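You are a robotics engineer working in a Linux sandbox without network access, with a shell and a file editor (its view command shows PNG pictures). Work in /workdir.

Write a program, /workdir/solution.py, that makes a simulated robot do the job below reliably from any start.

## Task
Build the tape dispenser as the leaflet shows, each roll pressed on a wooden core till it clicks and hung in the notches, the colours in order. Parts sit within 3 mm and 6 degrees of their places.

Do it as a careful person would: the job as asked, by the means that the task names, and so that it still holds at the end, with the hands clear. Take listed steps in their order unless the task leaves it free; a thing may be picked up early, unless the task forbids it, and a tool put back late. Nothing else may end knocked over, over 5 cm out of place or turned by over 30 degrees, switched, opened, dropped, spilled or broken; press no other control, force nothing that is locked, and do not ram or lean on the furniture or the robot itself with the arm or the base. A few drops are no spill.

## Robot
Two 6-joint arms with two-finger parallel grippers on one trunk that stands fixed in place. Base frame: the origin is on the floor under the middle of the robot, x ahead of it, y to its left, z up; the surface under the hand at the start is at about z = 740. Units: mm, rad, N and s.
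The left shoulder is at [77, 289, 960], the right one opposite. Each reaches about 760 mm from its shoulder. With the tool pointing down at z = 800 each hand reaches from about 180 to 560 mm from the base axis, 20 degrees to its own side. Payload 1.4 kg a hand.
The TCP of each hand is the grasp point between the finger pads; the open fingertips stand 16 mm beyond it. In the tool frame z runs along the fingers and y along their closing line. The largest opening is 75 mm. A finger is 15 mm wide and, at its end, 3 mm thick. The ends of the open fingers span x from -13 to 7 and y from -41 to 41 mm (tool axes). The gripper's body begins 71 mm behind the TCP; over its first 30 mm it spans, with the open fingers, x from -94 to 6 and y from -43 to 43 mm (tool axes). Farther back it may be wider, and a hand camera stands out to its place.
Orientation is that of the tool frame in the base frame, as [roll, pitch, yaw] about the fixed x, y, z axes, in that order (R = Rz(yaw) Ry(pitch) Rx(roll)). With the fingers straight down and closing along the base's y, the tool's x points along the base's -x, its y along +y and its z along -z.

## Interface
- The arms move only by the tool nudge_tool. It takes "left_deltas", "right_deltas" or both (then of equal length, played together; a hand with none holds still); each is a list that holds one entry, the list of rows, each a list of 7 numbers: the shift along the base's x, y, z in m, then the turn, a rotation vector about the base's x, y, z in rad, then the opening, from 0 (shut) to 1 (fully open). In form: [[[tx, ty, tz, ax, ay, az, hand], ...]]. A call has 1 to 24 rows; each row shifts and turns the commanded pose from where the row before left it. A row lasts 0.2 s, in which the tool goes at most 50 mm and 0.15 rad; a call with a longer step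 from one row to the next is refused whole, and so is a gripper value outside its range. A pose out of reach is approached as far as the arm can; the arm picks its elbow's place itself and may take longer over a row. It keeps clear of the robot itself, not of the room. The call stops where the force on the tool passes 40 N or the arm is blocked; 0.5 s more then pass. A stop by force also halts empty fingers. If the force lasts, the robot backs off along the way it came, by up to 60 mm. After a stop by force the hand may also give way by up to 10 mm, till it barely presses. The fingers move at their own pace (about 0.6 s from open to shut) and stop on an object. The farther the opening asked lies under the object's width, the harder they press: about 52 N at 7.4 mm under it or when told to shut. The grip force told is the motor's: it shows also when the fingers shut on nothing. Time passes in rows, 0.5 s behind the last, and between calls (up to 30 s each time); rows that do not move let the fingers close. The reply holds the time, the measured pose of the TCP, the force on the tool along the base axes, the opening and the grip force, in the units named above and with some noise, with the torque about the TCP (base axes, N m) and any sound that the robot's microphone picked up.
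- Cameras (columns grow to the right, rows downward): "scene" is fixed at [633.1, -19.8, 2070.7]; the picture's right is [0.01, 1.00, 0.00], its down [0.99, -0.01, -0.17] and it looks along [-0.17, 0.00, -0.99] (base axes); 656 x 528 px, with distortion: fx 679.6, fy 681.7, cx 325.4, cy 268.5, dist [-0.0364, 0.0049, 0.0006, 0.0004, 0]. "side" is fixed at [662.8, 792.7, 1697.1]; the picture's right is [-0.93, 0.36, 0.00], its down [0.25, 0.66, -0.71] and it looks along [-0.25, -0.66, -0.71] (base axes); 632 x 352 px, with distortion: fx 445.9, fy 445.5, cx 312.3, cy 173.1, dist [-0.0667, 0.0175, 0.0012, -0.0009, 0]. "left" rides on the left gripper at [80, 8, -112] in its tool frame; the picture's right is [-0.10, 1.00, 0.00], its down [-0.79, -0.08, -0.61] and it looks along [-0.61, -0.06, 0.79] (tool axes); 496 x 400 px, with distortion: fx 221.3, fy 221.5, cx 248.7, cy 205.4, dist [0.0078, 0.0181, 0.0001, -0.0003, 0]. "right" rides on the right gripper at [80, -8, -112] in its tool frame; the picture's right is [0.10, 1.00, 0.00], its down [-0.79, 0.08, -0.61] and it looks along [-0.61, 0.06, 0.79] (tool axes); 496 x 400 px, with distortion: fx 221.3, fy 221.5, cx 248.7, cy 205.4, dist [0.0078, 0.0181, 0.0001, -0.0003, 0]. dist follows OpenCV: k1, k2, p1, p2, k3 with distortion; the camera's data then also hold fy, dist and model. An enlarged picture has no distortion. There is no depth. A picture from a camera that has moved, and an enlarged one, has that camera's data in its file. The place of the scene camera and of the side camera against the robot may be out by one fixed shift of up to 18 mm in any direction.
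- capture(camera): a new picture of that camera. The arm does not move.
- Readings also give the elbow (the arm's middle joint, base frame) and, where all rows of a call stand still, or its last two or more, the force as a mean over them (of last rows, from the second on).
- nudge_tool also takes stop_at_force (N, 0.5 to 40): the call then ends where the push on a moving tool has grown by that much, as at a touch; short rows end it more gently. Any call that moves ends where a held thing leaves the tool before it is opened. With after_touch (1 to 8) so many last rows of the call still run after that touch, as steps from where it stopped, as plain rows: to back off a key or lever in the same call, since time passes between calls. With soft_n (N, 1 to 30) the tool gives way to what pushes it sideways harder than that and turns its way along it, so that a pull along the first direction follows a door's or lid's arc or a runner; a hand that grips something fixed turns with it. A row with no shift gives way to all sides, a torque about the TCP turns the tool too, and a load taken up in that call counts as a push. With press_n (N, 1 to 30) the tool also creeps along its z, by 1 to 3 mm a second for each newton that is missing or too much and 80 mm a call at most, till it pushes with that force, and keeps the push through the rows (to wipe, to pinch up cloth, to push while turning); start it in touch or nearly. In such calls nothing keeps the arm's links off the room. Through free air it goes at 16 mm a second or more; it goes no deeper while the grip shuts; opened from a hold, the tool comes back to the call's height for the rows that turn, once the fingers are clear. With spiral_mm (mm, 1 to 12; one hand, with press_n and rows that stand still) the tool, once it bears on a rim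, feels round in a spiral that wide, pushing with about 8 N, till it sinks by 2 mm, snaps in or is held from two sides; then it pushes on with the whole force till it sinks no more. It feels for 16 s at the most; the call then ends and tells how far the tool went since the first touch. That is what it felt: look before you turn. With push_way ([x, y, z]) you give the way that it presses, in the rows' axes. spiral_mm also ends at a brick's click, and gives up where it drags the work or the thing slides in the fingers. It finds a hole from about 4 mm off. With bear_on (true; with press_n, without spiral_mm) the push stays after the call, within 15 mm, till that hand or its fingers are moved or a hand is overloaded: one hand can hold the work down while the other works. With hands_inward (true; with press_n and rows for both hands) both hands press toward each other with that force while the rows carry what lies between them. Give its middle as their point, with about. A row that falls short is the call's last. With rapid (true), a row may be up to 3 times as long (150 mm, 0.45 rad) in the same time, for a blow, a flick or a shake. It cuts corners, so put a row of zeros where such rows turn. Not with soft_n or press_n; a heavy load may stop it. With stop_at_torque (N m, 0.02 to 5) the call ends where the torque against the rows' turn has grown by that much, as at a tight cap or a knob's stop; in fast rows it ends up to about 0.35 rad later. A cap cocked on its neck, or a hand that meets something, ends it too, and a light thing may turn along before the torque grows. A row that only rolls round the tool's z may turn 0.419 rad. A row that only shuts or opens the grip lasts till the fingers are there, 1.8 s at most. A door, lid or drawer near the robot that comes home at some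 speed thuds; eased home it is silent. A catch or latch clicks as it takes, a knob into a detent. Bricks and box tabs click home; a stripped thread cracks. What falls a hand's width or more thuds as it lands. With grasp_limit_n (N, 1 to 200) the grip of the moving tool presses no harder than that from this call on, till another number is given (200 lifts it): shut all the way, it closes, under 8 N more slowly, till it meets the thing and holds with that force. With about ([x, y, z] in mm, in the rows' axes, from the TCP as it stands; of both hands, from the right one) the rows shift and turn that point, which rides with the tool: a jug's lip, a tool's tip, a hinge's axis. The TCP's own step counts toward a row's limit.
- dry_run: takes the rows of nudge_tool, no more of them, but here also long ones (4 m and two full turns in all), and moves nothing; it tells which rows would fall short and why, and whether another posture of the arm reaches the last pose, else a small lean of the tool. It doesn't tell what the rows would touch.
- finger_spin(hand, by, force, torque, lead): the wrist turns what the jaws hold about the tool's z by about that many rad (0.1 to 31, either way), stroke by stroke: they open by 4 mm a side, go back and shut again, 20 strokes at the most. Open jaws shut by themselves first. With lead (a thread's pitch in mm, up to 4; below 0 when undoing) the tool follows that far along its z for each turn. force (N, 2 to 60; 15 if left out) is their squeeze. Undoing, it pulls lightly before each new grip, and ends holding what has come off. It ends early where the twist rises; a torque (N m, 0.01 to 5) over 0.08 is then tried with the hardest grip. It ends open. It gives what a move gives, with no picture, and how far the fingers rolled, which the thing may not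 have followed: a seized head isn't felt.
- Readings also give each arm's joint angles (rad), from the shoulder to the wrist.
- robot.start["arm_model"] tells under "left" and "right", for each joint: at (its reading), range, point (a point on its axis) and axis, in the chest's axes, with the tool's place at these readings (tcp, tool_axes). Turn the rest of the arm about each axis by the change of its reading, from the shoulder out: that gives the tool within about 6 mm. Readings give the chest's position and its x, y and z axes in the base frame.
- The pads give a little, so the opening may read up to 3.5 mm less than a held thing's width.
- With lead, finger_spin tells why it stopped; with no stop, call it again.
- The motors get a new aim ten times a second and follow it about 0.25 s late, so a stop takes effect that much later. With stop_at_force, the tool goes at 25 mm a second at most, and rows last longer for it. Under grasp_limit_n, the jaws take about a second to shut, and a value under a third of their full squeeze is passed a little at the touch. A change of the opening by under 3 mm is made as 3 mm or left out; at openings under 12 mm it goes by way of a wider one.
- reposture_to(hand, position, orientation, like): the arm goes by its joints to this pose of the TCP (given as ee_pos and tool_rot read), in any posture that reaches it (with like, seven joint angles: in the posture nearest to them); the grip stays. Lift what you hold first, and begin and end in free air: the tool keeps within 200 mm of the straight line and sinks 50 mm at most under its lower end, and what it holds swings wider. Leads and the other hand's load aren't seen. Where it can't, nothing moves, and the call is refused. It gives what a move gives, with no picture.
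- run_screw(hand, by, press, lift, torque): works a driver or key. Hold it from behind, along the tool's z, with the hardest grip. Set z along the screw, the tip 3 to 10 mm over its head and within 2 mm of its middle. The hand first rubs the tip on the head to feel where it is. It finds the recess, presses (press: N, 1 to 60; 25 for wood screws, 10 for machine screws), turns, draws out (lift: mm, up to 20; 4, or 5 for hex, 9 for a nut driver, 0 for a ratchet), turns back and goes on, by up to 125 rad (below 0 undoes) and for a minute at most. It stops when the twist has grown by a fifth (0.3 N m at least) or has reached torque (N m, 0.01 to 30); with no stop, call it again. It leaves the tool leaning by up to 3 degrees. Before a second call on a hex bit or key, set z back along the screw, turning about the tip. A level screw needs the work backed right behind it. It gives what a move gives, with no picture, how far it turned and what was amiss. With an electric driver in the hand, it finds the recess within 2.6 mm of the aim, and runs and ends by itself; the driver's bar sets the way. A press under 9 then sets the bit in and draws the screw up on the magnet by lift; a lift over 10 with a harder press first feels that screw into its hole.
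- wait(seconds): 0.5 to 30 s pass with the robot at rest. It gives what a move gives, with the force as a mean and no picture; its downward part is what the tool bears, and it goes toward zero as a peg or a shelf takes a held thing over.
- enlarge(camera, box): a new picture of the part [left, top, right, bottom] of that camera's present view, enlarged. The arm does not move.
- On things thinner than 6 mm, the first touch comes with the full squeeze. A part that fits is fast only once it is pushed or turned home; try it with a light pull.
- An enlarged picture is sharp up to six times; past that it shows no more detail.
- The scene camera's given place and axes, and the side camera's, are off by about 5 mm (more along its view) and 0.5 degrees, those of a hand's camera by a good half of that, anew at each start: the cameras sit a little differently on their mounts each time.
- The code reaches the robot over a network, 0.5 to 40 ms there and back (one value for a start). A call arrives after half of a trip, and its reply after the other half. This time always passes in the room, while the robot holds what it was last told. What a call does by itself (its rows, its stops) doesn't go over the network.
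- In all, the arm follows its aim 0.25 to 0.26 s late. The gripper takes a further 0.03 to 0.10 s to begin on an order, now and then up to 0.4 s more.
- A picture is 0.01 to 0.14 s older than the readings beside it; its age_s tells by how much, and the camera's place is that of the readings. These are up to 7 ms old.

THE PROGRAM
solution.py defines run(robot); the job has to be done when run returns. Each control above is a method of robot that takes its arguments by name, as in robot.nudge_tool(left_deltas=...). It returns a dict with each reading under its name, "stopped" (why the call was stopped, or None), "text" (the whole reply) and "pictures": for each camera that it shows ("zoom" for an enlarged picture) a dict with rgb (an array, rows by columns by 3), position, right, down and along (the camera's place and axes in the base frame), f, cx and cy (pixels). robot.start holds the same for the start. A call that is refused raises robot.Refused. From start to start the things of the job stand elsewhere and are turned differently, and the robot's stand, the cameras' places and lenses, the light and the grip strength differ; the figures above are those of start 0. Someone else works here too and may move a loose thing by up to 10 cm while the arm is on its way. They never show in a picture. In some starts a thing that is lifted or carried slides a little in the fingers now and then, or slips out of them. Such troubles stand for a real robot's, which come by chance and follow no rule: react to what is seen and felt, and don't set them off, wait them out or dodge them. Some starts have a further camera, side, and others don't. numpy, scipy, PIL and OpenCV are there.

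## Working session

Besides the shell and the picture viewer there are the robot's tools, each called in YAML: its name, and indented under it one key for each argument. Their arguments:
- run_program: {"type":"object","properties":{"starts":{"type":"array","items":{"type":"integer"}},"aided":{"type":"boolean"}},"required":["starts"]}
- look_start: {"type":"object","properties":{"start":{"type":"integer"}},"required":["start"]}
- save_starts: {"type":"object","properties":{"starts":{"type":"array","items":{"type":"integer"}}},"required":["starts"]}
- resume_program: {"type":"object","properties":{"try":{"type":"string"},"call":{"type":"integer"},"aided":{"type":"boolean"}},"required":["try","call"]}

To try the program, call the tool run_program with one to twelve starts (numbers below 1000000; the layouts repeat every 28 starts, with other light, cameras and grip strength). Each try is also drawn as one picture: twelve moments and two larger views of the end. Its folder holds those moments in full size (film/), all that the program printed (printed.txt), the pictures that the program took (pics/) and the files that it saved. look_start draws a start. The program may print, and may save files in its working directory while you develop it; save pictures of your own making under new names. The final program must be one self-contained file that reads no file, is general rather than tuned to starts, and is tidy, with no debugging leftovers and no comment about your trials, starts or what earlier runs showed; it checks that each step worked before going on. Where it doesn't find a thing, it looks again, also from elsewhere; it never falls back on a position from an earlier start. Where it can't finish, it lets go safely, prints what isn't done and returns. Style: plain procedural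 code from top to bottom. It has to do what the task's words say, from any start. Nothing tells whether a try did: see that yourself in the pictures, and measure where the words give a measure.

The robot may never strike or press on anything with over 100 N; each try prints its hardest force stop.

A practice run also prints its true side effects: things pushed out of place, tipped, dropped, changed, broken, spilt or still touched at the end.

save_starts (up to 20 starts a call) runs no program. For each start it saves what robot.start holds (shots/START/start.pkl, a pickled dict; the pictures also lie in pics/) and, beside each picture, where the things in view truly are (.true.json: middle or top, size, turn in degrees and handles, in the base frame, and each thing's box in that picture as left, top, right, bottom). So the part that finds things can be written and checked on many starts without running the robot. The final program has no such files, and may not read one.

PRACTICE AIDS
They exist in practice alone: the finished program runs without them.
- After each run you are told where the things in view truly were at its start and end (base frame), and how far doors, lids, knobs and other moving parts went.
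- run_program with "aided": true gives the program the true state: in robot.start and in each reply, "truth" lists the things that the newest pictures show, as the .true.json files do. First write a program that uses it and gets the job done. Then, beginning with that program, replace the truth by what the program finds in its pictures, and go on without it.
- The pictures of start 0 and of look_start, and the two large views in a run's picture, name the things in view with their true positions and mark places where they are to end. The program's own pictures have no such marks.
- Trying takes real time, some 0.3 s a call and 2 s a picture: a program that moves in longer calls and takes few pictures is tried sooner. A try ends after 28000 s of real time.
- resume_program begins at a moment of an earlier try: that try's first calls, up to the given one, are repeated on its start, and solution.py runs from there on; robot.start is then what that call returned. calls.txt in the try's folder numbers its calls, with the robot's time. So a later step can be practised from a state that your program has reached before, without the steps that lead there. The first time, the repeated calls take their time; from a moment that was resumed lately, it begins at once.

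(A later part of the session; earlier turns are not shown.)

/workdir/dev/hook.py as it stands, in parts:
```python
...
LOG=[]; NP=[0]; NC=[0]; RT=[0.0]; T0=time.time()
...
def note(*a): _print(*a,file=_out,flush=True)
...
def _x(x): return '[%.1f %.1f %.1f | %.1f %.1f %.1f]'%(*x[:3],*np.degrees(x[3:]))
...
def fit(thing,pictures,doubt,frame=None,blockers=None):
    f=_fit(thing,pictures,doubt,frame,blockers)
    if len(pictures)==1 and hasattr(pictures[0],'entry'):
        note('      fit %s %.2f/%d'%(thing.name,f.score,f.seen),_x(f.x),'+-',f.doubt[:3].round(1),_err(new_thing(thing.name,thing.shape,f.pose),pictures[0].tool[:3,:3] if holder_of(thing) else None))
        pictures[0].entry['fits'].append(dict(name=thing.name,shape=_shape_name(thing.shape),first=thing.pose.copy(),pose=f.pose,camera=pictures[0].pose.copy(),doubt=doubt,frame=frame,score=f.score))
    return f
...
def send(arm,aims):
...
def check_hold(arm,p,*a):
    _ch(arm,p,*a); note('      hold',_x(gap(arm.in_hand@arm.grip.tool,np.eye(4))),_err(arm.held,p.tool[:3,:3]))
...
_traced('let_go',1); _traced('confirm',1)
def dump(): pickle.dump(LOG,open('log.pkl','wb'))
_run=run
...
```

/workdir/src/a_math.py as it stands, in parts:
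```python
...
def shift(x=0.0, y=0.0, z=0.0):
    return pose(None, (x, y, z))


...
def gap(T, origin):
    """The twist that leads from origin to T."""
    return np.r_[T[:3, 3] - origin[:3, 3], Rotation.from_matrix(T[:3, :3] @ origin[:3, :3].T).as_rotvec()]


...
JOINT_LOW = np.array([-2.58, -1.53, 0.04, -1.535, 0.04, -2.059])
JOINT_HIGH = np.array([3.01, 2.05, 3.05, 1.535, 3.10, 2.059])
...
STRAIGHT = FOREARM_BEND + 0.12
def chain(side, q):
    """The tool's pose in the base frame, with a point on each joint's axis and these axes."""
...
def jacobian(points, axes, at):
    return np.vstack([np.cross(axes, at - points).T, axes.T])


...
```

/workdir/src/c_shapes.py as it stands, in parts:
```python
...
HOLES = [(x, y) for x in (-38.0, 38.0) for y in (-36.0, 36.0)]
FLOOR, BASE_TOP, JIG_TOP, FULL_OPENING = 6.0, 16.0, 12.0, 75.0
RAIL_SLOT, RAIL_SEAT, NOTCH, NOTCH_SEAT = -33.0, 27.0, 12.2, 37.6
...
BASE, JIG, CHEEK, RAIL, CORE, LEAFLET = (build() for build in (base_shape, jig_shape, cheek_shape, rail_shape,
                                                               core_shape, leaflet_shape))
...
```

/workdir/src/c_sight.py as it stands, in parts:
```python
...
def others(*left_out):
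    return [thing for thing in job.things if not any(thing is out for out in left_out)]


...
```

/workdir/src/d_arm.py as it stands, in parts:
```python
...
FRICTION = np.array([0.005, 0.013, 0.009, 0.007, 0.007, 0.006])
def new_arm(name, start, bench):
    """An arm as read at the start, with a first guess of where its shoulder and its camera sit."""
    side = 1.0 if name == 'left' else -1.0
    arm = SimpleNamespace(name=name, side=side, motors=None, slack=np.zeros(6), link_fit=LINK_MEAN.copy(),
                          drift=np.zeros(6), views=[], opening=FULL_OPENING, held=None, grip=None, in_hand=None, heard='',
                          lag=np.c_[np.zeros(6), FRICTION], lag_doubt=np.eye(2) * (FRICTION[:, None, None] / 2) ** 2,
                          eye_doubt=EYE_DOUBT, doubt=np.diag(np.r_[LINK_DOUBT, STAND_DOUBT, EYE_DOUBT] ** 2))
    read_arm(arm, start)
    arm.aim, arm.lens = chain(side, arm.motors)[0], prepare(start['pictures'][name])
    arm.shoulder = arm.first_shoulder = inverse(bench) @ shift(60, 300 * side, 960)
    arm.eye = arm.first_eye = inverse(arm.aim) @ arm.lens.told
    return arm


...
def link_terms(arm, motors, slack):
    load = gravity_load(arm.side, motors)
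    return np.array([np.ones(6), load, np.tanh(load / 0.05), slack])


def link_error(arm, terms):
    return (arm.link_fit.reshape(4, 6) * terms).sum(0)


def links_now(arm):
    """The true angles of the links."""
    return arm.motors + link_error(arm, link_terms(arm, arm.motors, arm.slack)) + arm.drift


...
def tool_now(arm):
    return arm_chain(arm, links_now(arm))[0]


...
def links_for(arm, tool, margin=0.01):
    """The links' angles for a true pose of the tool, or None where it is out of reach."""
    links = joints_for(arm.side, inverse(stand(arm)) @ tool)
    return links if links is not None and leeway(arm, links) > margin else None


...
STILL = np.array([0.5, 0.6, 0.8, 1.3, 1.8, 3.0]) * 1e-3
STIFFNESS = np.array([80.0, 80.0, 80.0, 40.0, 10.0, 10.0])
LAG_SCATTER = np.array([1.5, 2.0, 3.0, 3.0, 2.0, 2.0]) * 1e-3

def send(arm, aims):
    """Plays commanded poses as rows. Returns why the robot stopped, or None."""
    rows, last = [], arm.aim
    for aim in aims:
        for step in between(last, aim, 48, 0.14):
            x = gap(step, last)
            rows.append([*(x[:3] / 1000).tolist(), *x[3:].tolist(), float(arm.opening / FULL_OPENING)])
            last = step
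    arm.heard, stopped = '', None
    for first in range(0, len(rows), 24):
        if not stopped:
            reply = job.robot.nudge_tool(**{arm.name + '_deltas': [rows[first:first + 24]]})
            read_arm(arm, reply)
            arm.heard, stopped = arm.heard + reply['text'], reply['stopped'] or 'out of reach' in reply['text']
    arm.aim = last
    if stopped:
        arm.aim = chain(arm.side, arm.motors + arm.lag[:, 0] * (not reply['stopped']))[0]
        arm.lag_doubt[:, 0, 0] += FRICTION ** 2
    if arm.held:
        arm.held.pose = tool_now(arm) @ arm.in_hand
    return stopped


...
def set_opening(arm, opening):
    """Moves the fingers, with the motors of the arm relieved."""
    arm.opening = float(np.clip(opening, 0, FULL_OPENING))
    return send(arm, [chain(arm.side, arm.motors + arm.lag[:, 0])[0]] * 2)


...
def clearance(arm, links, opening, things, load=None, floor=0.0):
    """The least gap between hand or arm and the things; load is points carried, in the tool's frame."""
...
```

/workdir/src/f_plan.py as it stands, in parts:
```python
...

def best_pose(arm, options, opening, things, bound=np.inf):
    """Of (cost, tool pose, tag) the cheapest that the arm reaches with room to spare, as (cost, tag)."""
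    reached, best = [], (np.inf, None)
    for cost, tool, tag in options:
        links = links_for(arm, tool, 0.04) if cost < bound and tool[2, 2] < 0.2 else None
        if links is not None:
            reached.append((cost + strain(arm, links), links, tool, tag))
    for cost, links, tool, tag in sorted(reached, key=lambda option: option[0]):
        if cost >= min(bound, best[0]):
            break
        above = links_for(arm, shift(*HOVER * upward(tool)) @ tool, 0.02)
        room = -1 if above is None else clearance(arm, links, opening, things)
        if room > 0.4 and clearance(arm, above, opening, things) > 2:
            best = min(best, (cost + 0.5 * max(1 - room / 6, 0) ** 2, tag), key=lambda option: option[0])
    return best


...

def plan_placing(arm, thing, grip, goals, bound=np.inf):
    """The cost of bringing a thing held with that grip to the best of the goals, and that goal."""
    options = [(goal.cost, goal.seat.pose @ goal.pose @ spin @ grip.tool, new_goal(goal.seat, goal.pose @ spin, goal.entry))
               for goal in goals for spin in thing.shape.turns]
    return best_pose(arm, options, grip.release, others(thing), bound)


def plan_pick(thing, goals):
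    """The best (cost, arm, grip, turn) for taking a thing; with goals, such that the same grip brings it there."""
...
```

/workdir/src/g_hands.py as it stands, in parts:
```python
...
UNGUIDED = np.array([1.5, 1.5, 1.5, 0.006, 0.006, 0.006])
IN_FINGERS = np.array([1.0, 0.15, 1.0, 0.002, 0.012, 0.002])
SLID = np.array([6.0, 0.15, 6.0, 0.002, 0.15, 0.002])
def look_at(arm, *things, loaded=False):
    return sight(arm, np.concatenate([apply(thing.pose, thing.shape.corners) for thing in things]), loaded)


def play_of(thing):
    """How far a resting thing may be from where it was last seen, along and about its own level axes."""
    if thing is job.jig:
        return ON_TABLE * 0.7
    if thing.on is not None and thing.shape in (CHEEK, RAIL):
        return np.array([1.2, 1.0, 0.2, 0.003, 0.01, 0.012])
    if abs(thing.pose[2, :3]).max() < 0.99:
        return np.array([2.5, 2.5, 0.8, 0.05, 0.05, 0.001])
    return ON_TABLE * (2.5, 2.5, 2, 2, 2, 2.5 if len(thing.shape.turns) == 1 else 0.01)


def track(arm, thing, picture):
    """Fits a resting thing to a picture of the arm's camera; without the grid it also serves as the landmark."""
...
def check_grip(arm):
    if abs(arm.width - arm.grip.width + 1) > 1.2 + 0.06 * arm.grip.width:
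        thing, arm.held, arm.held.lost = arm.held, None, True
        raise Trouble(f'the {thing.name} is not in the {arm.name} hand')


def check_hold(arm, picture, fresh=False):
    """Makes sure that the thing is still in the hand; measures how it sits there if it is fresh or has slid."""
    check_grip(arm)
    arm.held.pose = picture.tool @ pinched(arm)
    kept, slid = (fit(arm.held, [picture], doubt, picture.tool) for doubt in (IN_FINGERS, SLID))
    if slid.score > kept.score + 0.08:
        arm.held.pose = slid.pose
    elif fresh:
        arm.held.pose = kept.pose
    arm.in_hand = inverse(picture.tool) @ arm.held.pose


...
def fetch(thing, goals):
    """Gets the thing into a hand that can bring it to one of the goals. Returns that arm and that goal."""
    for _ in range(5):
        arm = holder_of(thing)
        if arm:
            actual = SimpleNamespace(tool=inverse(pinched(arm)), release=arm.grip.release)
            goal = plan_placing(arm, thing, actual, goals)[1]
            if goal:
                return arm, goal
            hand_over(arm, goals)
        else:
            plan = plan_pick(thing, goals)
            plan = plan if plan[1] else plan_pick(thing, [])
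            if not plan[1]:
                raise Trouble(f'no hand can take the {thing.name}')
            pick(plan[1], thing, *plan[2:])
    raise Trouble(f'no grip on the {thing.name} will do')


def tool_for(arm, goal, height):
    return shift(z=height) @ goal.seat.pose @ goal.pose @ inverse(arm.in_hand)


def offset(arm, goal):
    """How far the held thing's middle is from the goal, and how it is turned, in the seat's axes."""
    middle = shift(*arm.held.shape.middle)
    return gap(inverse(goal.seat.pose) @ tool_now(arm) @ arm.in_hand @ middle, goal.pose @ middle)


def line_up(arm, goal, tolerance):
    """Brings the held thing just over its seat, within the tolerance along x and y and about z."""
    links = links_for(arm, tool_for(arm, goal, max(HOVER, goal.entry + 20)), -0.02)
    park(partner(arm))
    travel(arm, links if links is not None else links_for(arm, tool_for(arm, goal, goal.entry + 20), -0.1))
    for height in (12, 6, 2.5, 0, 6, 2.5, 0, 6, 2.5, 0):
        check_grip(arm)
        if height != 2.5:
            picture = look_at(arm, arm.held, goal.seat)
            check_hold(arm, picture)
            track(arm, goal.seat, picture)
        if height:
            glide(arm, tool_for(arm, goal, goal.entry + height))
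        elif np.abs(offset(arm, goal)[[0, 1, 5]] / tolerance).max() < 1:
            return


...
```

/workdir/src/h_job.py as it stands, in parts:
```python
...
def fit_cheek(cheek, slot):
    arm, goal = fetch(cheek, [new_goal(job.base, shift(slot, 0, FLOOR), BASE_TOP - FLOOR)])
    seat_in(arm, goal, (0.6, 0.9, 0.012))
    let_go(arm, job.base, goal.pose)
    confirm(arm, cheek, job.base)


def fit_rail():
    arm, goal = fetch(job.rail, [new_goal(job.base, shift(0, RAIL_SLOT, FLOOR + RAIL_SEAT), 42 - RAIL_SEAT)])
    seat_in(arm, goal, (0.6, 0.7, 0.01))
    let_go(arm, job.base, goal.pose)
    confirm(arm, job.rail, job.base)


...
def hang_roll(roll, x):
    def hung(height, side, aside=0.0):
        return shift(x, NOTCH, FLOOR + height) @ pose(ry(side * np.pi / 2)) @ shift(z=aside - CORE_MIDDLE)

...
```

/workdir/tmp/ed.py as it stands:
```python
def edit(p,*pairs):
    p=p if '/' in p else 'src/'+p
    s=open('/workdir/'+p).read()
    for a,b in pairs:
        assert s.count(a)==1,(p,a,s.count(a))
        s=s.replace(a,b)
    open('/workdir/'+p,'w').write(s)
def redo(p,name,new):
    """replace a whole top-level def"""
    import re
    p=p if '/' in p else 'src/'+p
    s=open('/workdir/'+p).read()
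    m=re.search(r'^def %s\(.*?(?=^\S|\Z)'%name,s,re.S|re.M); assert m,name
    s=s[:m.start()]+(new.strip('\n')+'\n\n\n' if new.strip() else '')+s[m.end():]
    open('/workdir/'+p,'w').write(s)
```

```bash
cd /workdir; sed -n 1,400p runs/021_start21/debug.txt | grep -n "fit_cheek" ; awk '/fit_cheek/{c++} c==2' runs/021_start21/debug.txt | cut -c1-170
```

```text
21:fit_cheek cheek 58.0  (call 52, t 121, real 173)
66:fit_cheek cheek 29.0  (call 80, t 198, real 217)
101:fit_cheek cheek 0.0  (call 101, t 229, real 245)
156:fit_cheek cheek -29.0  (call 130, t 267, real 287)
211:fit_cheek cheek -58.0  (call 161, t 313, real 335)
fit_cheek cheek 29.0  (call 80, t 198, real 217)
  pick left cheek  (call 80, t 198, real 217)
    sight 83 left n=299 jump [0.5 0.3 -0.1 | 0.1 -0.1 -0.0] tcp [145.1 179.4  95.2] w 24.4
      fit cheek 0.68/238 [0.4 -0.8 -0.0 | 0.0 -0.3 -0.1] +- [0.3 0.3 0.2] ERR [ 0.13 -0.69 -0.02] tilt 0/0.3
    sight 85 left n=0 jump [-0.0 -0.0 0.0 | -0.0 0.0 -0.0] tcp [145.  180.   80.7] w 24.4
      fit cheek 0.68/241 [0.5 -0.2 0.6 | 0.1 -0.3 -0.1] +- [0.4 0.9 0.8] ERR [ 0.51 -0.95  0.6 ] tilt 0/0.6
    sight 90 left n=138 jump [-0.0 -0.5 0.8 | 0.1 -0.1 -0.0] tcp [145.1 180.8  94.5] w 9.2
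      fit cheek 0.65/252 [-0.1 0.1 -0.1 | -0.1 -0.3 0.0] +- [0.3 0.1 0.5] ERR [ 2.    0.33 -0.81] tilt 1/0.7
      fit cheek 0.66/255 [-0.1 0.1 -0.1 | -0.1 -0.5 0.0] +- [0.3 0.1 0.6] ERR [ 1.97  0.33 -0.82] tilt 1/0.8
      hold [-0.1 0.1 0.5 | -0.1 -0.3 0.0] ERR [ 2.    0.33 -0.81] tilt 1/0.7
   -> tilt 20 w 9.2 in-hand [-0.1 0.1 0.5 | -0.1 -0.3 0.0]
  line_up left  (call 90, t 213, real 228)
    sight 92 left n=894 jump [0.4 -0.3 -0.2 | -0.0 -0.0 -0.0] tcp [324.5 169.5  95.7] w 9.2
      fit cheek 0.56/236 [0.0 -0.0 0.1 | 0.0 -0.1 -0.0] +- [0.3 0.1 0.5] ERR [ 0.86 -0.15  0.62] tilt 1/0.3
      fit cheek 0.57/236 [-0.0 -0.0 0.2 | 0.0 -0.2 -0.0] +- [0.3 0.1 0.6] ERR [ 0.79 -0.13  0.73] tilt 1/0.3
      hold [-0.1 0.0 0.5 | -0.0 -0.3 -0.0] ERR [ 0.86 -0.12  0.56] tilt 1/0.2
      fit base 0.86/687 [-0.0 0.1 -0.0 | 0.0 -0.0 -0.0] +- [0.1 0.1 0.1] ERR [ 0.16 -0.61  0.22] tilt 0/0.2
    sight 94 left n=908 jump [-0.5 0.0 -0.5 | -0.0 0.1 0.0] tcp [322.3 169.9  71.2] w 9.2
      fit cheek 0.50/236 [0.1 -0.0 0.1 | -0.0 -0.1 0.0] +- [0.3 0.1 0.6] ERR [0.3  0.14 0.33] tilt 1/0.5
      fit cheek 0.52/236 [0.0 -0.0 0.2 | -0.0 -0.3 0.0] +- [0.4 0.1 0.7] ERR [0.23 0.14 0.45] tilt 1/0.7
      hold [-0.1 0.0 0.5 | -0.0 -0.3 -0.0] ERR [0.26 0.14 0.23] tilt 1/0.4
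      fit base 0.84/648 [0.1 0.2 0.0 | 0.0 0.0 0.0] +- [0.1 0.1 0.1] ERR [ 0.22 -0.46  0.24] tilt 0/0.2
    sight 97 left n=972 jump [0.5 -0.2 0.1 | 0.0 -0.0 -0.0] tcp [322.7 168.8  59.4] w 9.2
      fit cheek 0.47/236 [0.1 -0.0 -0.0 | 0.0 -0.1 -0.0] +- [0.3 0.1 0.6] ERR [ 0.36 -0.37 -0.07] tilt 1/0.4
      fit cheek 0.45/237 [0.2 -0.0 0.8 | 0.0 -1.5 -0.0] +- [0.4 0.1 0.7] ERR [ 0.15 -0.37  0.82] tilt 1/1.7
      hold [-0.1 0.0 0.5 | -0.0 -0.3 -0.0] ERR [ 0.29 -0.34 -0.06] tilt 1/0.3
      fit base 0.85/615 [-0.0 0.0 -0.0 | 0.0 -0.0 0.0] +- [0.1 0.1 0.1] ERR [ 0.21 -0.44  0.23] tilt 0/0.3
   -> [0.1 -0.5 12.8 | 0.0 -0.1 -0.2]
  bear_down left 3.0  (call 97, t 222, real 239)
   -> [0.2 -0.2 1.0 | -0.1 0.0 -0.0] F [-5.  4.  6.]
  let_go left base  (call 98, t 225, real 242)
  confirm left cheek base  (call 100, t 229, real 245)
    sight 101 left n=957 jump [-0.2 0.2 0.1 | 0.0 -0.0 0.0] tcp [323.5 169.6  95.1] w 20.3
      fit base 0.85/683 [-0.1 -0.2 -0.0 | 0.0 -0.0 0.0] +- [0.1 0.1 0.1] ERR [ 0.14 -0.63  0.21] tilt 0/0.3
      fit cheek 0.66/234 [0.1 1.2 0.0 | -0.0 -0.3 -0.3] +- [0.3 0.3 0.2] ERR [ 0.17  0.36 -1.81] tilt 0/0.3
```

```bash
cd /workdir; cat dev/e12.py; ls runs/022*; head -50 runs/022*/debug.txt | cut -c1-200
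```

```text
def _run(robot):
    job.robot=robot; job.things=[]
    arm=new_arm('left',robot.start,np.eye(4)); rng=np.random.default_rng(0); way=np.array([1,1,1,-1,1,1.])
    go=lambda qs: send(arm,[chain(1,q)[0] for q in qs])
    for q0 in(np.array([0.1,.85,.9,1.0,1.5,0.]),np.array([0.1,.45,1.55,.9,1.5,0.])):
        note('z',chain(1,q0)[0][2,3]); go(sweep(arm.motors,q0))
        for name,d,n in(('plain',0,0),('j1',np.eye(6)[0]*.004,3),('j1x8',np.eye(6)[0]*.004,8),('j6',np.eye(6)[5]*.015,3),('j2',np.eye(6)[1]*.006,3),('fast',0,0)):
            R=[]
            for k in range(8):
                back=way*rng.uniform(.03,.08,6); back[1]+=.03
                go([q0-back]*2)
                fr=(.75,.5,.25,0) if name=='fast' else (.75,.5,.25,.15,.1,.05,.025,0)
                go([q0-back*f for f in fr]+[q0-d,q0]*n); R.append((q0-arm.motors)*1e3)
            R=np.array(R); note(name.ljust(6),'mean',R.mean(0),'sd',R.std(0),'j3',R[:,2].round())
calls.txt
debug.txt
film
film.png
log.pkl
pics
printed.txt
solution.py
z 911.0865277867172
plain  mean [ 4.62 13.64 -1.01 -3.96  7.1   5.44] sd [1.48 6.16 7.77 4.04 2.39 1.57] j3 [  9.  -6.  -6.  -1.  11. -15.  -1.   1.]
      send 18 l lag [ -7   8 -35  14 -10 -10] F [ 3  0 -1] w 75.0  
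j1     mean [ 3.06 12.68 -0.66 -3.82  6.38  3.21] sd [0.6  2.54 6.18 4.09 1.74 0.57] j3 [ -1.  -6.  -2.   6.   7. -12.   5.  -2.]
      send 44 l lag [ -7   1 -37  15 -11  -8] F [-2  0 -2] w 75.0  
j1x8   mean [ 2.17 10.67 -1.38 -3.36  5.61  1.39] sd [0.71 5.33 8.38 5.5  1.98 1.73] j3 [ -6. -10.  -8.  10.  -9.  13.   1.  -1.]
      send 56 l lag [ -1   0 -43  22  -7  -2] F [-1  0 -3] w 75.0  
j6     mean [ 1.45  9.05  1.9  -5.13  4.16  2.61] sd [1.12 4.28 4.68 3.01 1.54 3.12] j3 [ 8.  8. -5.  3. -1. -3.  5. -1.]
      send 68 l lag [ -5   3 -46  24 -12  -8] F [ 2  0 -1] w 75.0  
j2     mean [ 2.47 17.27 -6.36 -0.6   7.65  4.29] sd [1.3  4.64 9.11 5.54 1.06 2.14] j3 [ -2.  -5.  12.  -8. -13. -15. -19.  -1.]
      send 86 l lag [ -8   7 -48  20 -10 -13] F [3 0 0] w 75.0  
      send 92 l lag [ -2  16 -59  31  -8  -7] F [ 3 -1 -1] w 75.0  
      send 93 l lag [  4  37 -29  10   6   5] F [4 1 2] w 75.0  
fast   mean [ 3.02 23.11 -9.8  -0.89  6.27  5.32] sd [ 2.6   7.36 11.19  5.88  2.23  1.88] j3 [ -4.  -9.  -6.  -8. -25. -29.  -6.   8.]
z 906.8761734776591
plain  mean [ 0.42 15.7   0.65 -5.32  7.16  0.97] sd [1.13 2.97 4.92 2.97 1.91 1.34] j3 [-4. -2. -3. -3. 11.  1. -0.  7.]
j1     mean [-0.94 13.94  1.74 -6.26  6.25 -0.29] sd [1.54 2.07 3.49 3.28 2.72 1.56] j3 [-1.  2. -5.  7.  5. -1.  3.  4.]
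j1x8   mean [-1.68  9.96  4.87 -9.72  5.52 -2.33] sd [0.84 1.58 2.24 1.72 1.9  1.7 ] j3 [3. 7. 5. 5. 3. 3. 9. 3.]
j6     mean [-2.47 12.16  2.61 -6.69  3.55 -0.27] sd [1.43 1.45 2.37 3.24 1.32 1.85] j3 [ 7.  4.  2.  3.  0.  5. -1.  1.]
j2     mean [-1.82 12.94  2.79 -6.95  5.65  0.28] sd [1.25 1.05 1.57 1.53 2.06 1.5 ] j3 [1. 2. 6. 3. 2. 5. 2. 2.]
fast   mean [ -0.26  12.16  12.33 -15.36   7.47   2.78] sd [1.58 4.32 5.93 3.37 2.59 2.39] j3 [10. 11. 23.  0. 14. 12. 16. 13.]
END call 194 t 415 real 181 cpu 2
```

```bash
cd /workdir; cat > tmp/e1.py <<'EOF'
exec(open('/workdir/tmp/ed.py').read())
edit('c_shapes.py',("FLOOR, BASE_TOP, JIG_TOP, FULL_OPENING = 6.0, 16.0, 12.0, 75.0","FLOOR, SLOT_FLOOR, BASE_TOP, JIG_TOP, FULL_OPENING = 6.0, 8.0, 16.0, 12.0, 75.0"))
edit('h_job.py',("shift(slot, 0, FLOOR), BASE_TOP - FLOOR","shift(slot, 0, SLOT_FLOOR), BASE_TOP - SLOT_FLOOR"),
 ("RAIL_SLOT, FLOOR + RAIL_SEAT","RAIL_SLOT, SLOT_FLOOR + RAIL_SEAT"),("NOTCH, FLOOR + height","NOTCH, SLOT_FLOOR + height"))
edit('g_hands.py',("thing.shape in (CHEEK, RAIL)","thing.name in ('cheek', 'rail')"),
("""    kept, slid = (fit(arm.held, [picture], doubt, picture.tool) for doubt in (IN_FINGERS, SLID))
    if slid.score > kept.score + 0.08:
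""","""    kept, slid = (fit(arm.held, [picture], doubt, picture.tool) for doubt in (IN_FINGERS, SLID))
    if slid.score > kept.score + (0.02 if fresh else 0.08):
"""),
("IN_FINGERS = np.array([1.0, 0.15, 1.0, 0.002, 0.012, 0.002])","IN_FINGERS = np.array([1.3, 0.15, 1.6, 0.002, 0.016, 0.002])"),
("""            goal = plan_placing(arm, thing, actual, goals)[1]
""","""            goal = plan_placing(arm, thing, actual, goals, strict=False)[1]
"""),
("""    for height in (12, 6, 2.5, 0, 6, 2.5, 0, 6, 2.5, 0):
        check_grip(arm)
        if height != 2.5:
            picture = look_at(arm, arm.held, goal.seat)
            check_hold(arm, picture)
            track(arm, goal.seat, picture)
        if height:
            glide(arm, tool_for(arm, goal, goal.entry + height))
        elif np.abs(offset(arm, goal)[[0, 1, 5]] / tolerance).max() < 1:
            return
""","""
    def miss():
        return np.abs(offset(arm, goal)[[0, 1, 5]] / tolerance).max()

    for look in range(8):
        picture = look_at(arm, arm.held, goal.seat)
        check_hold(arm, picture)
        track(arm, goal.seat, picture)
        if look > 1 and miss() < 1 + 0.1 * (look - 2):
            return
        for attempt in range(4 if look else 0):
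            if offset(arm, goal)[2] < goal.entry + 5:
                glide(arm, tool_for(arm, goal, goal.entry + 9))
            glide(arm, tool_for(arm, goal, goal.entry + 2.5))
            if miss() < 0.9:
                break
        if not look:
            glide(arm, tool_for(arm, goal, goal.entry + 12))
"""))
edit('f_plan.py',("def best_pose(arm, options, opening, things, bound=np.inf):","def best_pose(arm, options, opening, things, bound=np.inf, strict=True):"),
("links = links_for(arm, tool, 0.04) if cost","links = links_for(arm, tool, 0.05 * strict) if cost"),
("""@ tool, 0.02)
        room = -1 if above is None else clearance(arm, links, opening, things)
        if room > 0.4 and clearance(arm, above, opening, things) > 2:""","""@ tool, 0.05 * strict - 0.03)
        room = -9 if above is None else clearance(arm, links, opening, things) + 2 * (not strict)
        if room > 0.4 and clearance(arm, above, opening, things) > 2 * strict:"""),
("def plan_placing(arm, thing, grip, goals, bound=np.inf):","def plan_placing(arm, thing, grip, goals, bound=np.inf, strict=True):"),
("others(thing), bound)\n\n\ndef plan_pick","others(thing), bound, strict)\n\n\ndef plan_pick"))
edit('d_arm.py',("lag=np.c_[np.zeros(6), FRICTION], lag_doubt=np.eye(2) * (FRICTION[:, None, None] / 2) ** 2,","lag=np.r_[np.zeros(6), FRICTION], lag_doubt=np.diag(np.tile(FRICTION / 2, 2) ** 2),"),
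("""arm.motors + arm.lag[:, 0] * (not reply['stopped']))[0]
        arm.lag_doubt[:, 0, 0] += FRICTION ** 2""","""arm.motors + arm.lag[:6] * (not reply['stopped']))[0]
        arm.lag_doubt[:6, :6] += np.diag(FRICTION ** 2)"""),
("arm.motors + arm.lag[:, 0])[0]] * 2)","arm.motors + arm.lag[:6])[0]] * 2)"),
("LAG_SCATTER = np.array([1.5, 2.0, 3.0, 3.0, 2.0, 2.0]) * 1e-3","LAG_SCATTER, AIM_SCATTER = np.array([1.5, 1.5, 2.0, 2.0, 2.0, 2.0]) * 1e-3, np.array([0.5] * 3 + [0.002] * 3)"))
redo('d_arm.py','follow','''
def learn_lag(arm, missed, moving, travelled):
    """Updates each joint's offset and friction by how far it stopped from where it should."""
    tool, points, axes = chain(arm.side, arm.motors)
    by_aim = np.linalg.pinv(jacobian(points, axes, tool[:3, 3]) / AIM_SCATTER[:, None])
    moved, doubt = moving != 0, arm.lag_doubt + np.diag(np.r_[0.1 * FRICTION ** 2, 0.03 * FRICTION ** 2]) * (travelled + 0.02)
    rows, scatter = np.c_[np.eye(6), np.diag(moving)][moved], (by_aim @ by_aim.T + np.diag(LAG_SCATTER ** 2))[moved][:, moved]
    gain = doubt @ rows.T @ np.linalg.inv(rows @ doubt @ rows.T + scatter)
    arm.lag, arm.lag_doubt = arm.lag + gain @ np.clip(missed[moved], -0.02, 0.02), doubt - gain @ rows @ doubt
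    arm.lag[6:] = np.clip(arm.lag[6:], 0.3 * FRICTION, 2.5 * FRICTION)


def follow(arm, path, learn=True, push=0.0):
    """Leads the links along a list of angles, commanding each motor ahead by its friction and its play.

    push is the torque that each joint is to give besides. The robot takes no note of very small changes of its
    aim, so the aim ends with two twitches that stay within the shoulder's friction.
    """
    links, motors, slack, moving, aims = links_now(arm), arm.motors, arm.slack, np.zeros(6), []
    first = links
    for goal, torque in zip(path, push * np.ones((len(path), 6))):
        way = np.sign(goal - links) * (np.abs(goal - links) > STILL)
        links, slack, moving = np.where(way, goal, links), np.where(way, way, slack), np.where(way, way, moving)
        wanted = links - arm.drift - link_error(arm, link_terms(arm, links - arm.link_fit[:6], slack))
        motors = np.where(moving, wanted, motors)
        aims.append(np.clip(motors + arm.lag[:6] + moving * arm.lag[6:] + torque / STIFFNESS, JOINT_LOW, JOINT_HIGH))
        aims[-1][2] = max(aims[-1][2], STRAIGHT - 0.05)
    aims += [aims[-1] - (0, 0.006 * (moving[1] or 1), 0, 0, 0, 0), aims[-1]] * 2 * learn
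    stopped = send(arm, [chain(arm.side, aim)[0] for aim in aims])
    if learn and not stopped and moving.any():
        learn_lag(arm, motors - arm.motors, moving, min(np.linalg.norm((links - first)[1:]), 1.0))
    return stopped
''')
edit('/workdir/dev/hook.py'[9:],("def dump():","""_glide=glide
def glide(arm,goal,step=10.0,learn=True):
    t=tool_now(arm); r=_glide(arm,goal,step,learn); x=gap(tool_now(arm),goal); LOG.append(dict(kind='glide',miss=x,way=gap(goal,t),q=arm.motors.copy(),learn=learn))
    note('      glide %.0f q3 %.2f miss'%(np.linalg.norm(gap(goal,t)[:3]),arm.motors[2]),_x(x)); return r
def dump():"""))
EOF
python tmp/e1.py; ./mk.sh dev/hook.py; grep -n "lag\[" src/*.py | head -20
```

```text
src/d_arm.py:174:        arm.aim = chain(arm.side, arm.motors + arm.lag[:6] * (not reply['stopped']))[0]
src/d_arm.py:189:    arm.lag[6:] = np.clip(arm.lag[6:], 0.3 * FRICTION, 2.5 * FRICTION)
src/d_arm.py:205:        aims.append(np.clip(motors + arm.lag[:6] + moving * arm.lag[6:] + torque / STIFFNESS, JOINT_LOW, JOINT_HIGH))
src/d_arm.py:242:    return send(arm, [chain(arm.side, arm.motors + arm.lag[:6])[0]] * 2)
```

run_program:
  starts: [21,10,5,8]
  aided: true

```text
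start 21: the program ran to its end; ended at 1481 s after 666 calls; force stops 0; side effects: disp green on the floor; picture: runs/023_start21/film.png
truly, at the start (base frame, mm): dispenser base middle [506.0, 61.0, 748.0], turned -92.0 degrees; notched cheek middle [515.0, 317.0, 772.0], turned -90.0 degrees; notched cheek middle [515.0, 281.0, 772.0], turned -90.0 degrees; notched cheek middle [515.0, 245.0, 772.0], turned -90.0 degrees; notched cheek middle [515.0, 209.0, 772.0], turned -90.0 degrees; notched cheek middle [515.0, 173.0, 772.0], turned -90.0 degrees; combed rail middle [405.0, 230.0, 757.0], turned -90.0 degrees; wooden core middle [385.0, -103.0, 754.0], turned -17.0 degrees; wooden core middle [444.0, -112.0, 756.0], turned -138.0 degrees; wooden core middle [612.0, -285.0, 754.0], turned -66.0 degrees; wooden core middle [479.0, -178.0, 761.0], turned -90.0 degrees; red tape roll middle [540.0, -273.0, 747.0], turned 65.0 degrees; yellow tape roll middle [387.0, 95.0, 747.0], turned -107.0 degrees; green tape roll middle [352.0, -245.0, 747.0], turned -99.0 degrees; blue tape roll middle [352.0, 18.0, 747.0], turned 102.0 degrees; front cover middle [397.0, -454.0, 755.0], turned -89.0 degrees
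truly, at the end (base frame, mm): dispenser base middle [505.0, 61.0, 748.0], turned -93.0 degrees; notched cheek middle [508.0, 119.0, 775.0], turned -93.0 degrees; notched cheek middle [506.0, 90.0, 774.0], turned -93.0 degrees; notched cheek middle [505.0, 61.0, 775.0], turned -93.0 degrees; notched cheek middle [504.0, 32.0, 774.0], turned -93.0 degrees; notched cheek middle [502.0, 4.0, 774.0], turned -93.0 degrees; combed rail middle [472.0, 63.0, 786.0], turned -93.0 degrees; wooden core middle [517.0, 76.0, 786.0], turned -3.0 degrees; wooden core middle [478.0, -185.0, 766.0], turned -136.0 degrees; wooden core middle [478.0, -103.0, 761.0], turned 14.0 degrees; wooden core middle [519.0, 104.0, 786.0], turned -3.0 degrees; red tape roll middle [519.0, 104.0, 786.0], turned 177.0 degrees; yellow tape roll middle [517.0, 76.0, 786.0], turned -3.0 degrees; green tape roll middle [176.0, -487.0, 7.0], turned -165.0 degrees; blue tape roll middle [352.0, 18.0, 747.0], turned 102.0 degrees; pink paper block middle [550.0, -372.0, 755.0], turned -91.0 degrees
[505] mishap: the core is not where it was
[517] mishap: the core has moved
[558] mishap: the green roll is not where it was
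[666] mishap: not found: green roll
[666] not done: gave up

start 10: the program ran to its end; ended at 1458 s after 691 calls; force stops 0; side effects: disp blue is still touched; picture: runs/023_start10/film.png
truly, at the start (base frame, mm): dispenser base middle [519.0, 19.0, 748.0], turned -95.0 degrees; notched cheek middle [515.0, 317.0, 772.0], turned -90.0 degrees; notched cheek middle [515.0, 281.0, 772.0], turned -90.0 degrees; notched cheek middle [515.0, 245.0, 772.0], turned -90.0 degrees; notched cheek middle [515.0, 209.0, 772.0], turned -90.0 degrees; notched cheek middle [515.0, 173.0, 772.0], turned -90.0 degrees; combed rail middle [405.0, 230.0, 757.0], turned -90.0 degrees; wooden core middle [550.0, -298.0, 754.0], turned 170.0 degrees; wooden core middle [411.0, 19.0, 754.0], turned 108.0 degrees; wooden core middle [559.0, -220.0, 754.0], turned 147.0 degrees; wooden core middle [398.0, 78.0, 754.0], turned 77.0 degrees; red tape roll middle [364.0, -83.0, 747.0], turned -88.0 degrees; yellow tape roll middle [335.0, 14.0, 747.0], turned -82.0 degrees; green tape roll middle [650.0, -234.0, 747.0], turned -29.0 degrees; blue tape roll middle [420.0, -211.0, 747.0], turned -56.0 degrees; orange paper block middle [385.0, -535.0, 755.0], turned -91.0 degrees
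truly, at the end (base frame, mm): dispenser base middle [519.0, 20.0, 748.0], turned -95.0 degrees; notched cheek middle [524.0, 77.0, 775.0], turned -95.0 degrees; notched cheek middle [521.0, 48.0, 774.0], turned -95.0 degrees; notched cheek middle [518.0, 20.0, 774.0], turned -95.0 degrees; notched cheek middle [516.0, -9.0, 774.0], turned -96.0 degrees; notched cheek middle [513.0, -38.0, 774.0], turned -95.0 degrees; combed rail middle [485.0, 23.0, 786.0], turned -95.0 degrees; wooden core middle [529.0, 4.0, 786.0], turned 175.0 degrees; wooden core middle [534.0, 62.0, 786.0], turned 176.0 degrees; wooden core middle [478.0, -179.0, 761.0], turned 85.0 degrees; wooden core middle [532.0, 32.0, 786.0], turned 175.0 degrees; red tape roll middle [534.0, 62.0, 786.0], turned -4.0 degrees; yellow tape roll middle [532.0, 32.0, 786.0], turned -5.0 degrees; green tape roll middle [529.0, 4.0, 786.0], turned 175.0 degrees; blue tape roll middle [468.0, -185.0, 778.0], turned -55.0 degrees; pink paper block middle [550.0, -372.0, 755.0], turned -91.0 degrees
[594] mishap: the fingers do not get round the core
[650] mishap: the core is not where it was
[670] mishap: the core is not where it was
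[691] mishap: the core is not where it was
[691] not done: gave up

start 5: the program ran to its end; ended at 1188 s after 554 calls; force stops 1, the hardest at 40 N; side effects: disp green is still touched; picture: runs/023_start5/film.png
truly, at the start (base frame, mm): dispenser base middle [497.0, -88.0, 748.0], turned -146.0 degrees; notched cheek middle [694.0, 107.0, 772.0], turned -135.0 degrees; notched cheek middle [669.0, 82.0, 772.0], turned -135.0 degrees; notched cheek middle [643.0, 57.0, 772.0], turned -135.0 degrees; notched cheek middle [618.0, 31.0, 772.0], turned -135.0 degrees; notched cheek middle [593.0, 6.0, 772.0], turned -135.0 degrees; combed rail middle [555.0, 124.0, 757.0], turned -135.0 degrees; wooden core middle [424.0, -214.0, 761.0], turned -135.0 degrees; wooden core middle [355.0, -307.0, 755.0], turned 157.0 degrees; wooden core middle [454.0, 65.0, 754.0], turned 180.0 degrees; wooden core middle [347.0, -95.0, 754.0], turned -152.0 degrees; red tape roll middle [458.0, -433.0, 747.0], turned -61.0 degrees; yellow tape roll middle [404.0, -16.0, 747.0], turned -170.0 degrees; green tape roll middle [209.0, -203.0, 747.0], turned -120.0 degrees; blue tape roll middle [296.0, -21.0, 747.0], turned -4.0 degrees; leaflet middle [638.0, -198.0, 873.0], turned -136.0 degrees
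truly, at the end (base frame, mm): dispenser base middle [496.0, -88.0, 748.0], turned -146.0 degrees; notched cheek middle [544.0, -55.0, 774.0], turned -146.0 degrees; notched cheek middle [520.0, -71.0, 774.0], turned -146.0 degrees; notched cheek middle [496.0, -87.0, 775.0], turned -146.0 degrees; notched cheek middle [472.0, -104.0, 774.0], turned -146.0 degrees; notched cheek middle [449.0, -120.0, 774.0], turned -146.0 degrees; combed rail middle [477.0, -60.0, 786.0], turned -145.0 degrees; wooden core middle [538.0, -73.0, 786.0], turned -55.0 degrees; wooden core middle [319.0, -216.0, 761.0], turned 139.0 degrees; wooden core middle [454.0, 65.0, 754.0], turned 180.0 degrees; wooden core middle [515.0, -89.0, 786.0], turned 123.0 degrees; red tape roll middle [538.0, -73.0, 786.0], turned -55.0 degrees; yellow tape roll middle [515.0, -89.0, 786.0], turned -57.0 degrees; green tape roll middle [321.0, -217.0, 811.0], turned -139.0 degrees; blue tape roll middle [296.0, -21.0, 747.0], turned -4.0 degrees; pink paper block middle [232.0, -404.0, 755.0], turned -136.0 degrees
[182] mishap: the fingers do not get round the cheek
[193] mishap: the fingers do not get round the cheek
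[204] mishap: the fingers do not get round the cheek
[243] mishap: the fingers do not get round the rail
[254] mishap: the fingers do not get round the rail
[521] mishap: the core is not where it was
[532] mishap: the core is not where it was
[543] mishap: the core is not where it was
[554] mishap: the core is not where it was
[554] not done: gave up

start 8: the program ran to its end; ended at 1308 s after 622 calls; force stops 0; side effects: disp green is still touched; picture: runs/023_start8/film.png
truly, at the start (base frame, mm): dispenser base middle [483.0, -88.0, 748.0], turned -135.0 degrees; notched cheek middle [694.0, 107.0, 772.0], turned -135.0 degrees; notched cheek middle [669.0, 82.0, 772.0], turned -135.0 degrees; notched cheek middle [643.0, 57.0, 772.0], turned -135.0 degrees; notched cheek middle [618.0, 31.0, 772.0], turned -135.0 degrees; notched cheek middle [593.0, 6.0, 772.0], turned -135.0 degrees; combed rail middle [555.0, 124.0, 757.0], turned -135.0 degrees; wooden core middle [340.0, -24.0, 754.0], turned -115.0 degrees; wooden core middle [386.0, 49.0, 754.0], turned -137.0 degrees; wooden core middle [286.0, -200.0, 756.0], turned 146.0 degrees; wooden core middle [467.0, 26.0, 754.0], turned 35.0 degrees; red tape roll middle [321.0, -359.0, 747.0], turned -178.0 degrees; yellow tape roll middle [438.0, 97.0, 747.0], turned 161.0 degrees; green tape roll middle [206.0, -249.0, 747.0], turned -131.0 degrees; blue tape roll middle [281.0, -66.0, 747.0], turned -112.0 degrees; pink paper block middle [232.0, -404.0, 755.0], turned -136.0 degrees
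truly, at the end (base frame, mm): dispenser base middle [483.0, -88.0, 748.0], turned -135.0 degrees; notched cheek middle [524.0, -47.0, 774.0], turned -135.0 degrees; notched cheek middle [504.0, -67.0, 774.0], turned -135.0 degrees; notched cheek middle [483.0, -88.0, 774.0], turned -135.0 degrees; notched cheek middle [462.0, -108.0, 774.0], turned -135.0 degrees; notched cheek middle [442.0, -129.0, 774.0], turned -135.0 degrees; combed rail middle [460.0, -64.0, 786.0], turned -135.0 degrees; wooden core middle [522.0, -66.0, 786.0], turned 135.0 degrees; wooden core middle [502.0, -87.0, 786.0], turned 134.0 degrees; wooden core middle [286.0, -200.0, 756.0], turned 146.0 degrees; wooden core middle [369.0, -269.0, 761.0], turned -5.0 degrees; red tape roll middle [522.0, -66.0, 786.0], turned 135.0 degrees; yellow tape roll middle [502.0, -87.0, 786.0], turned -46.0 degrees; green tape roll middle [369.0, -267.0, 810.0], turned -111.0 degrees; blue tape roll middle [281.0, -66.0, 747.0], turned -112.0 degrees; pink paper block middle [232.0, -404.0, 755.0], turned -136.0 degrees
[589] mishap: the core is not where it was
[600] mishap: the core is not where it was
[611] mishap: the core is not where it was
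[622] mishap: the core is not where it was
[622] not done: gave up
```

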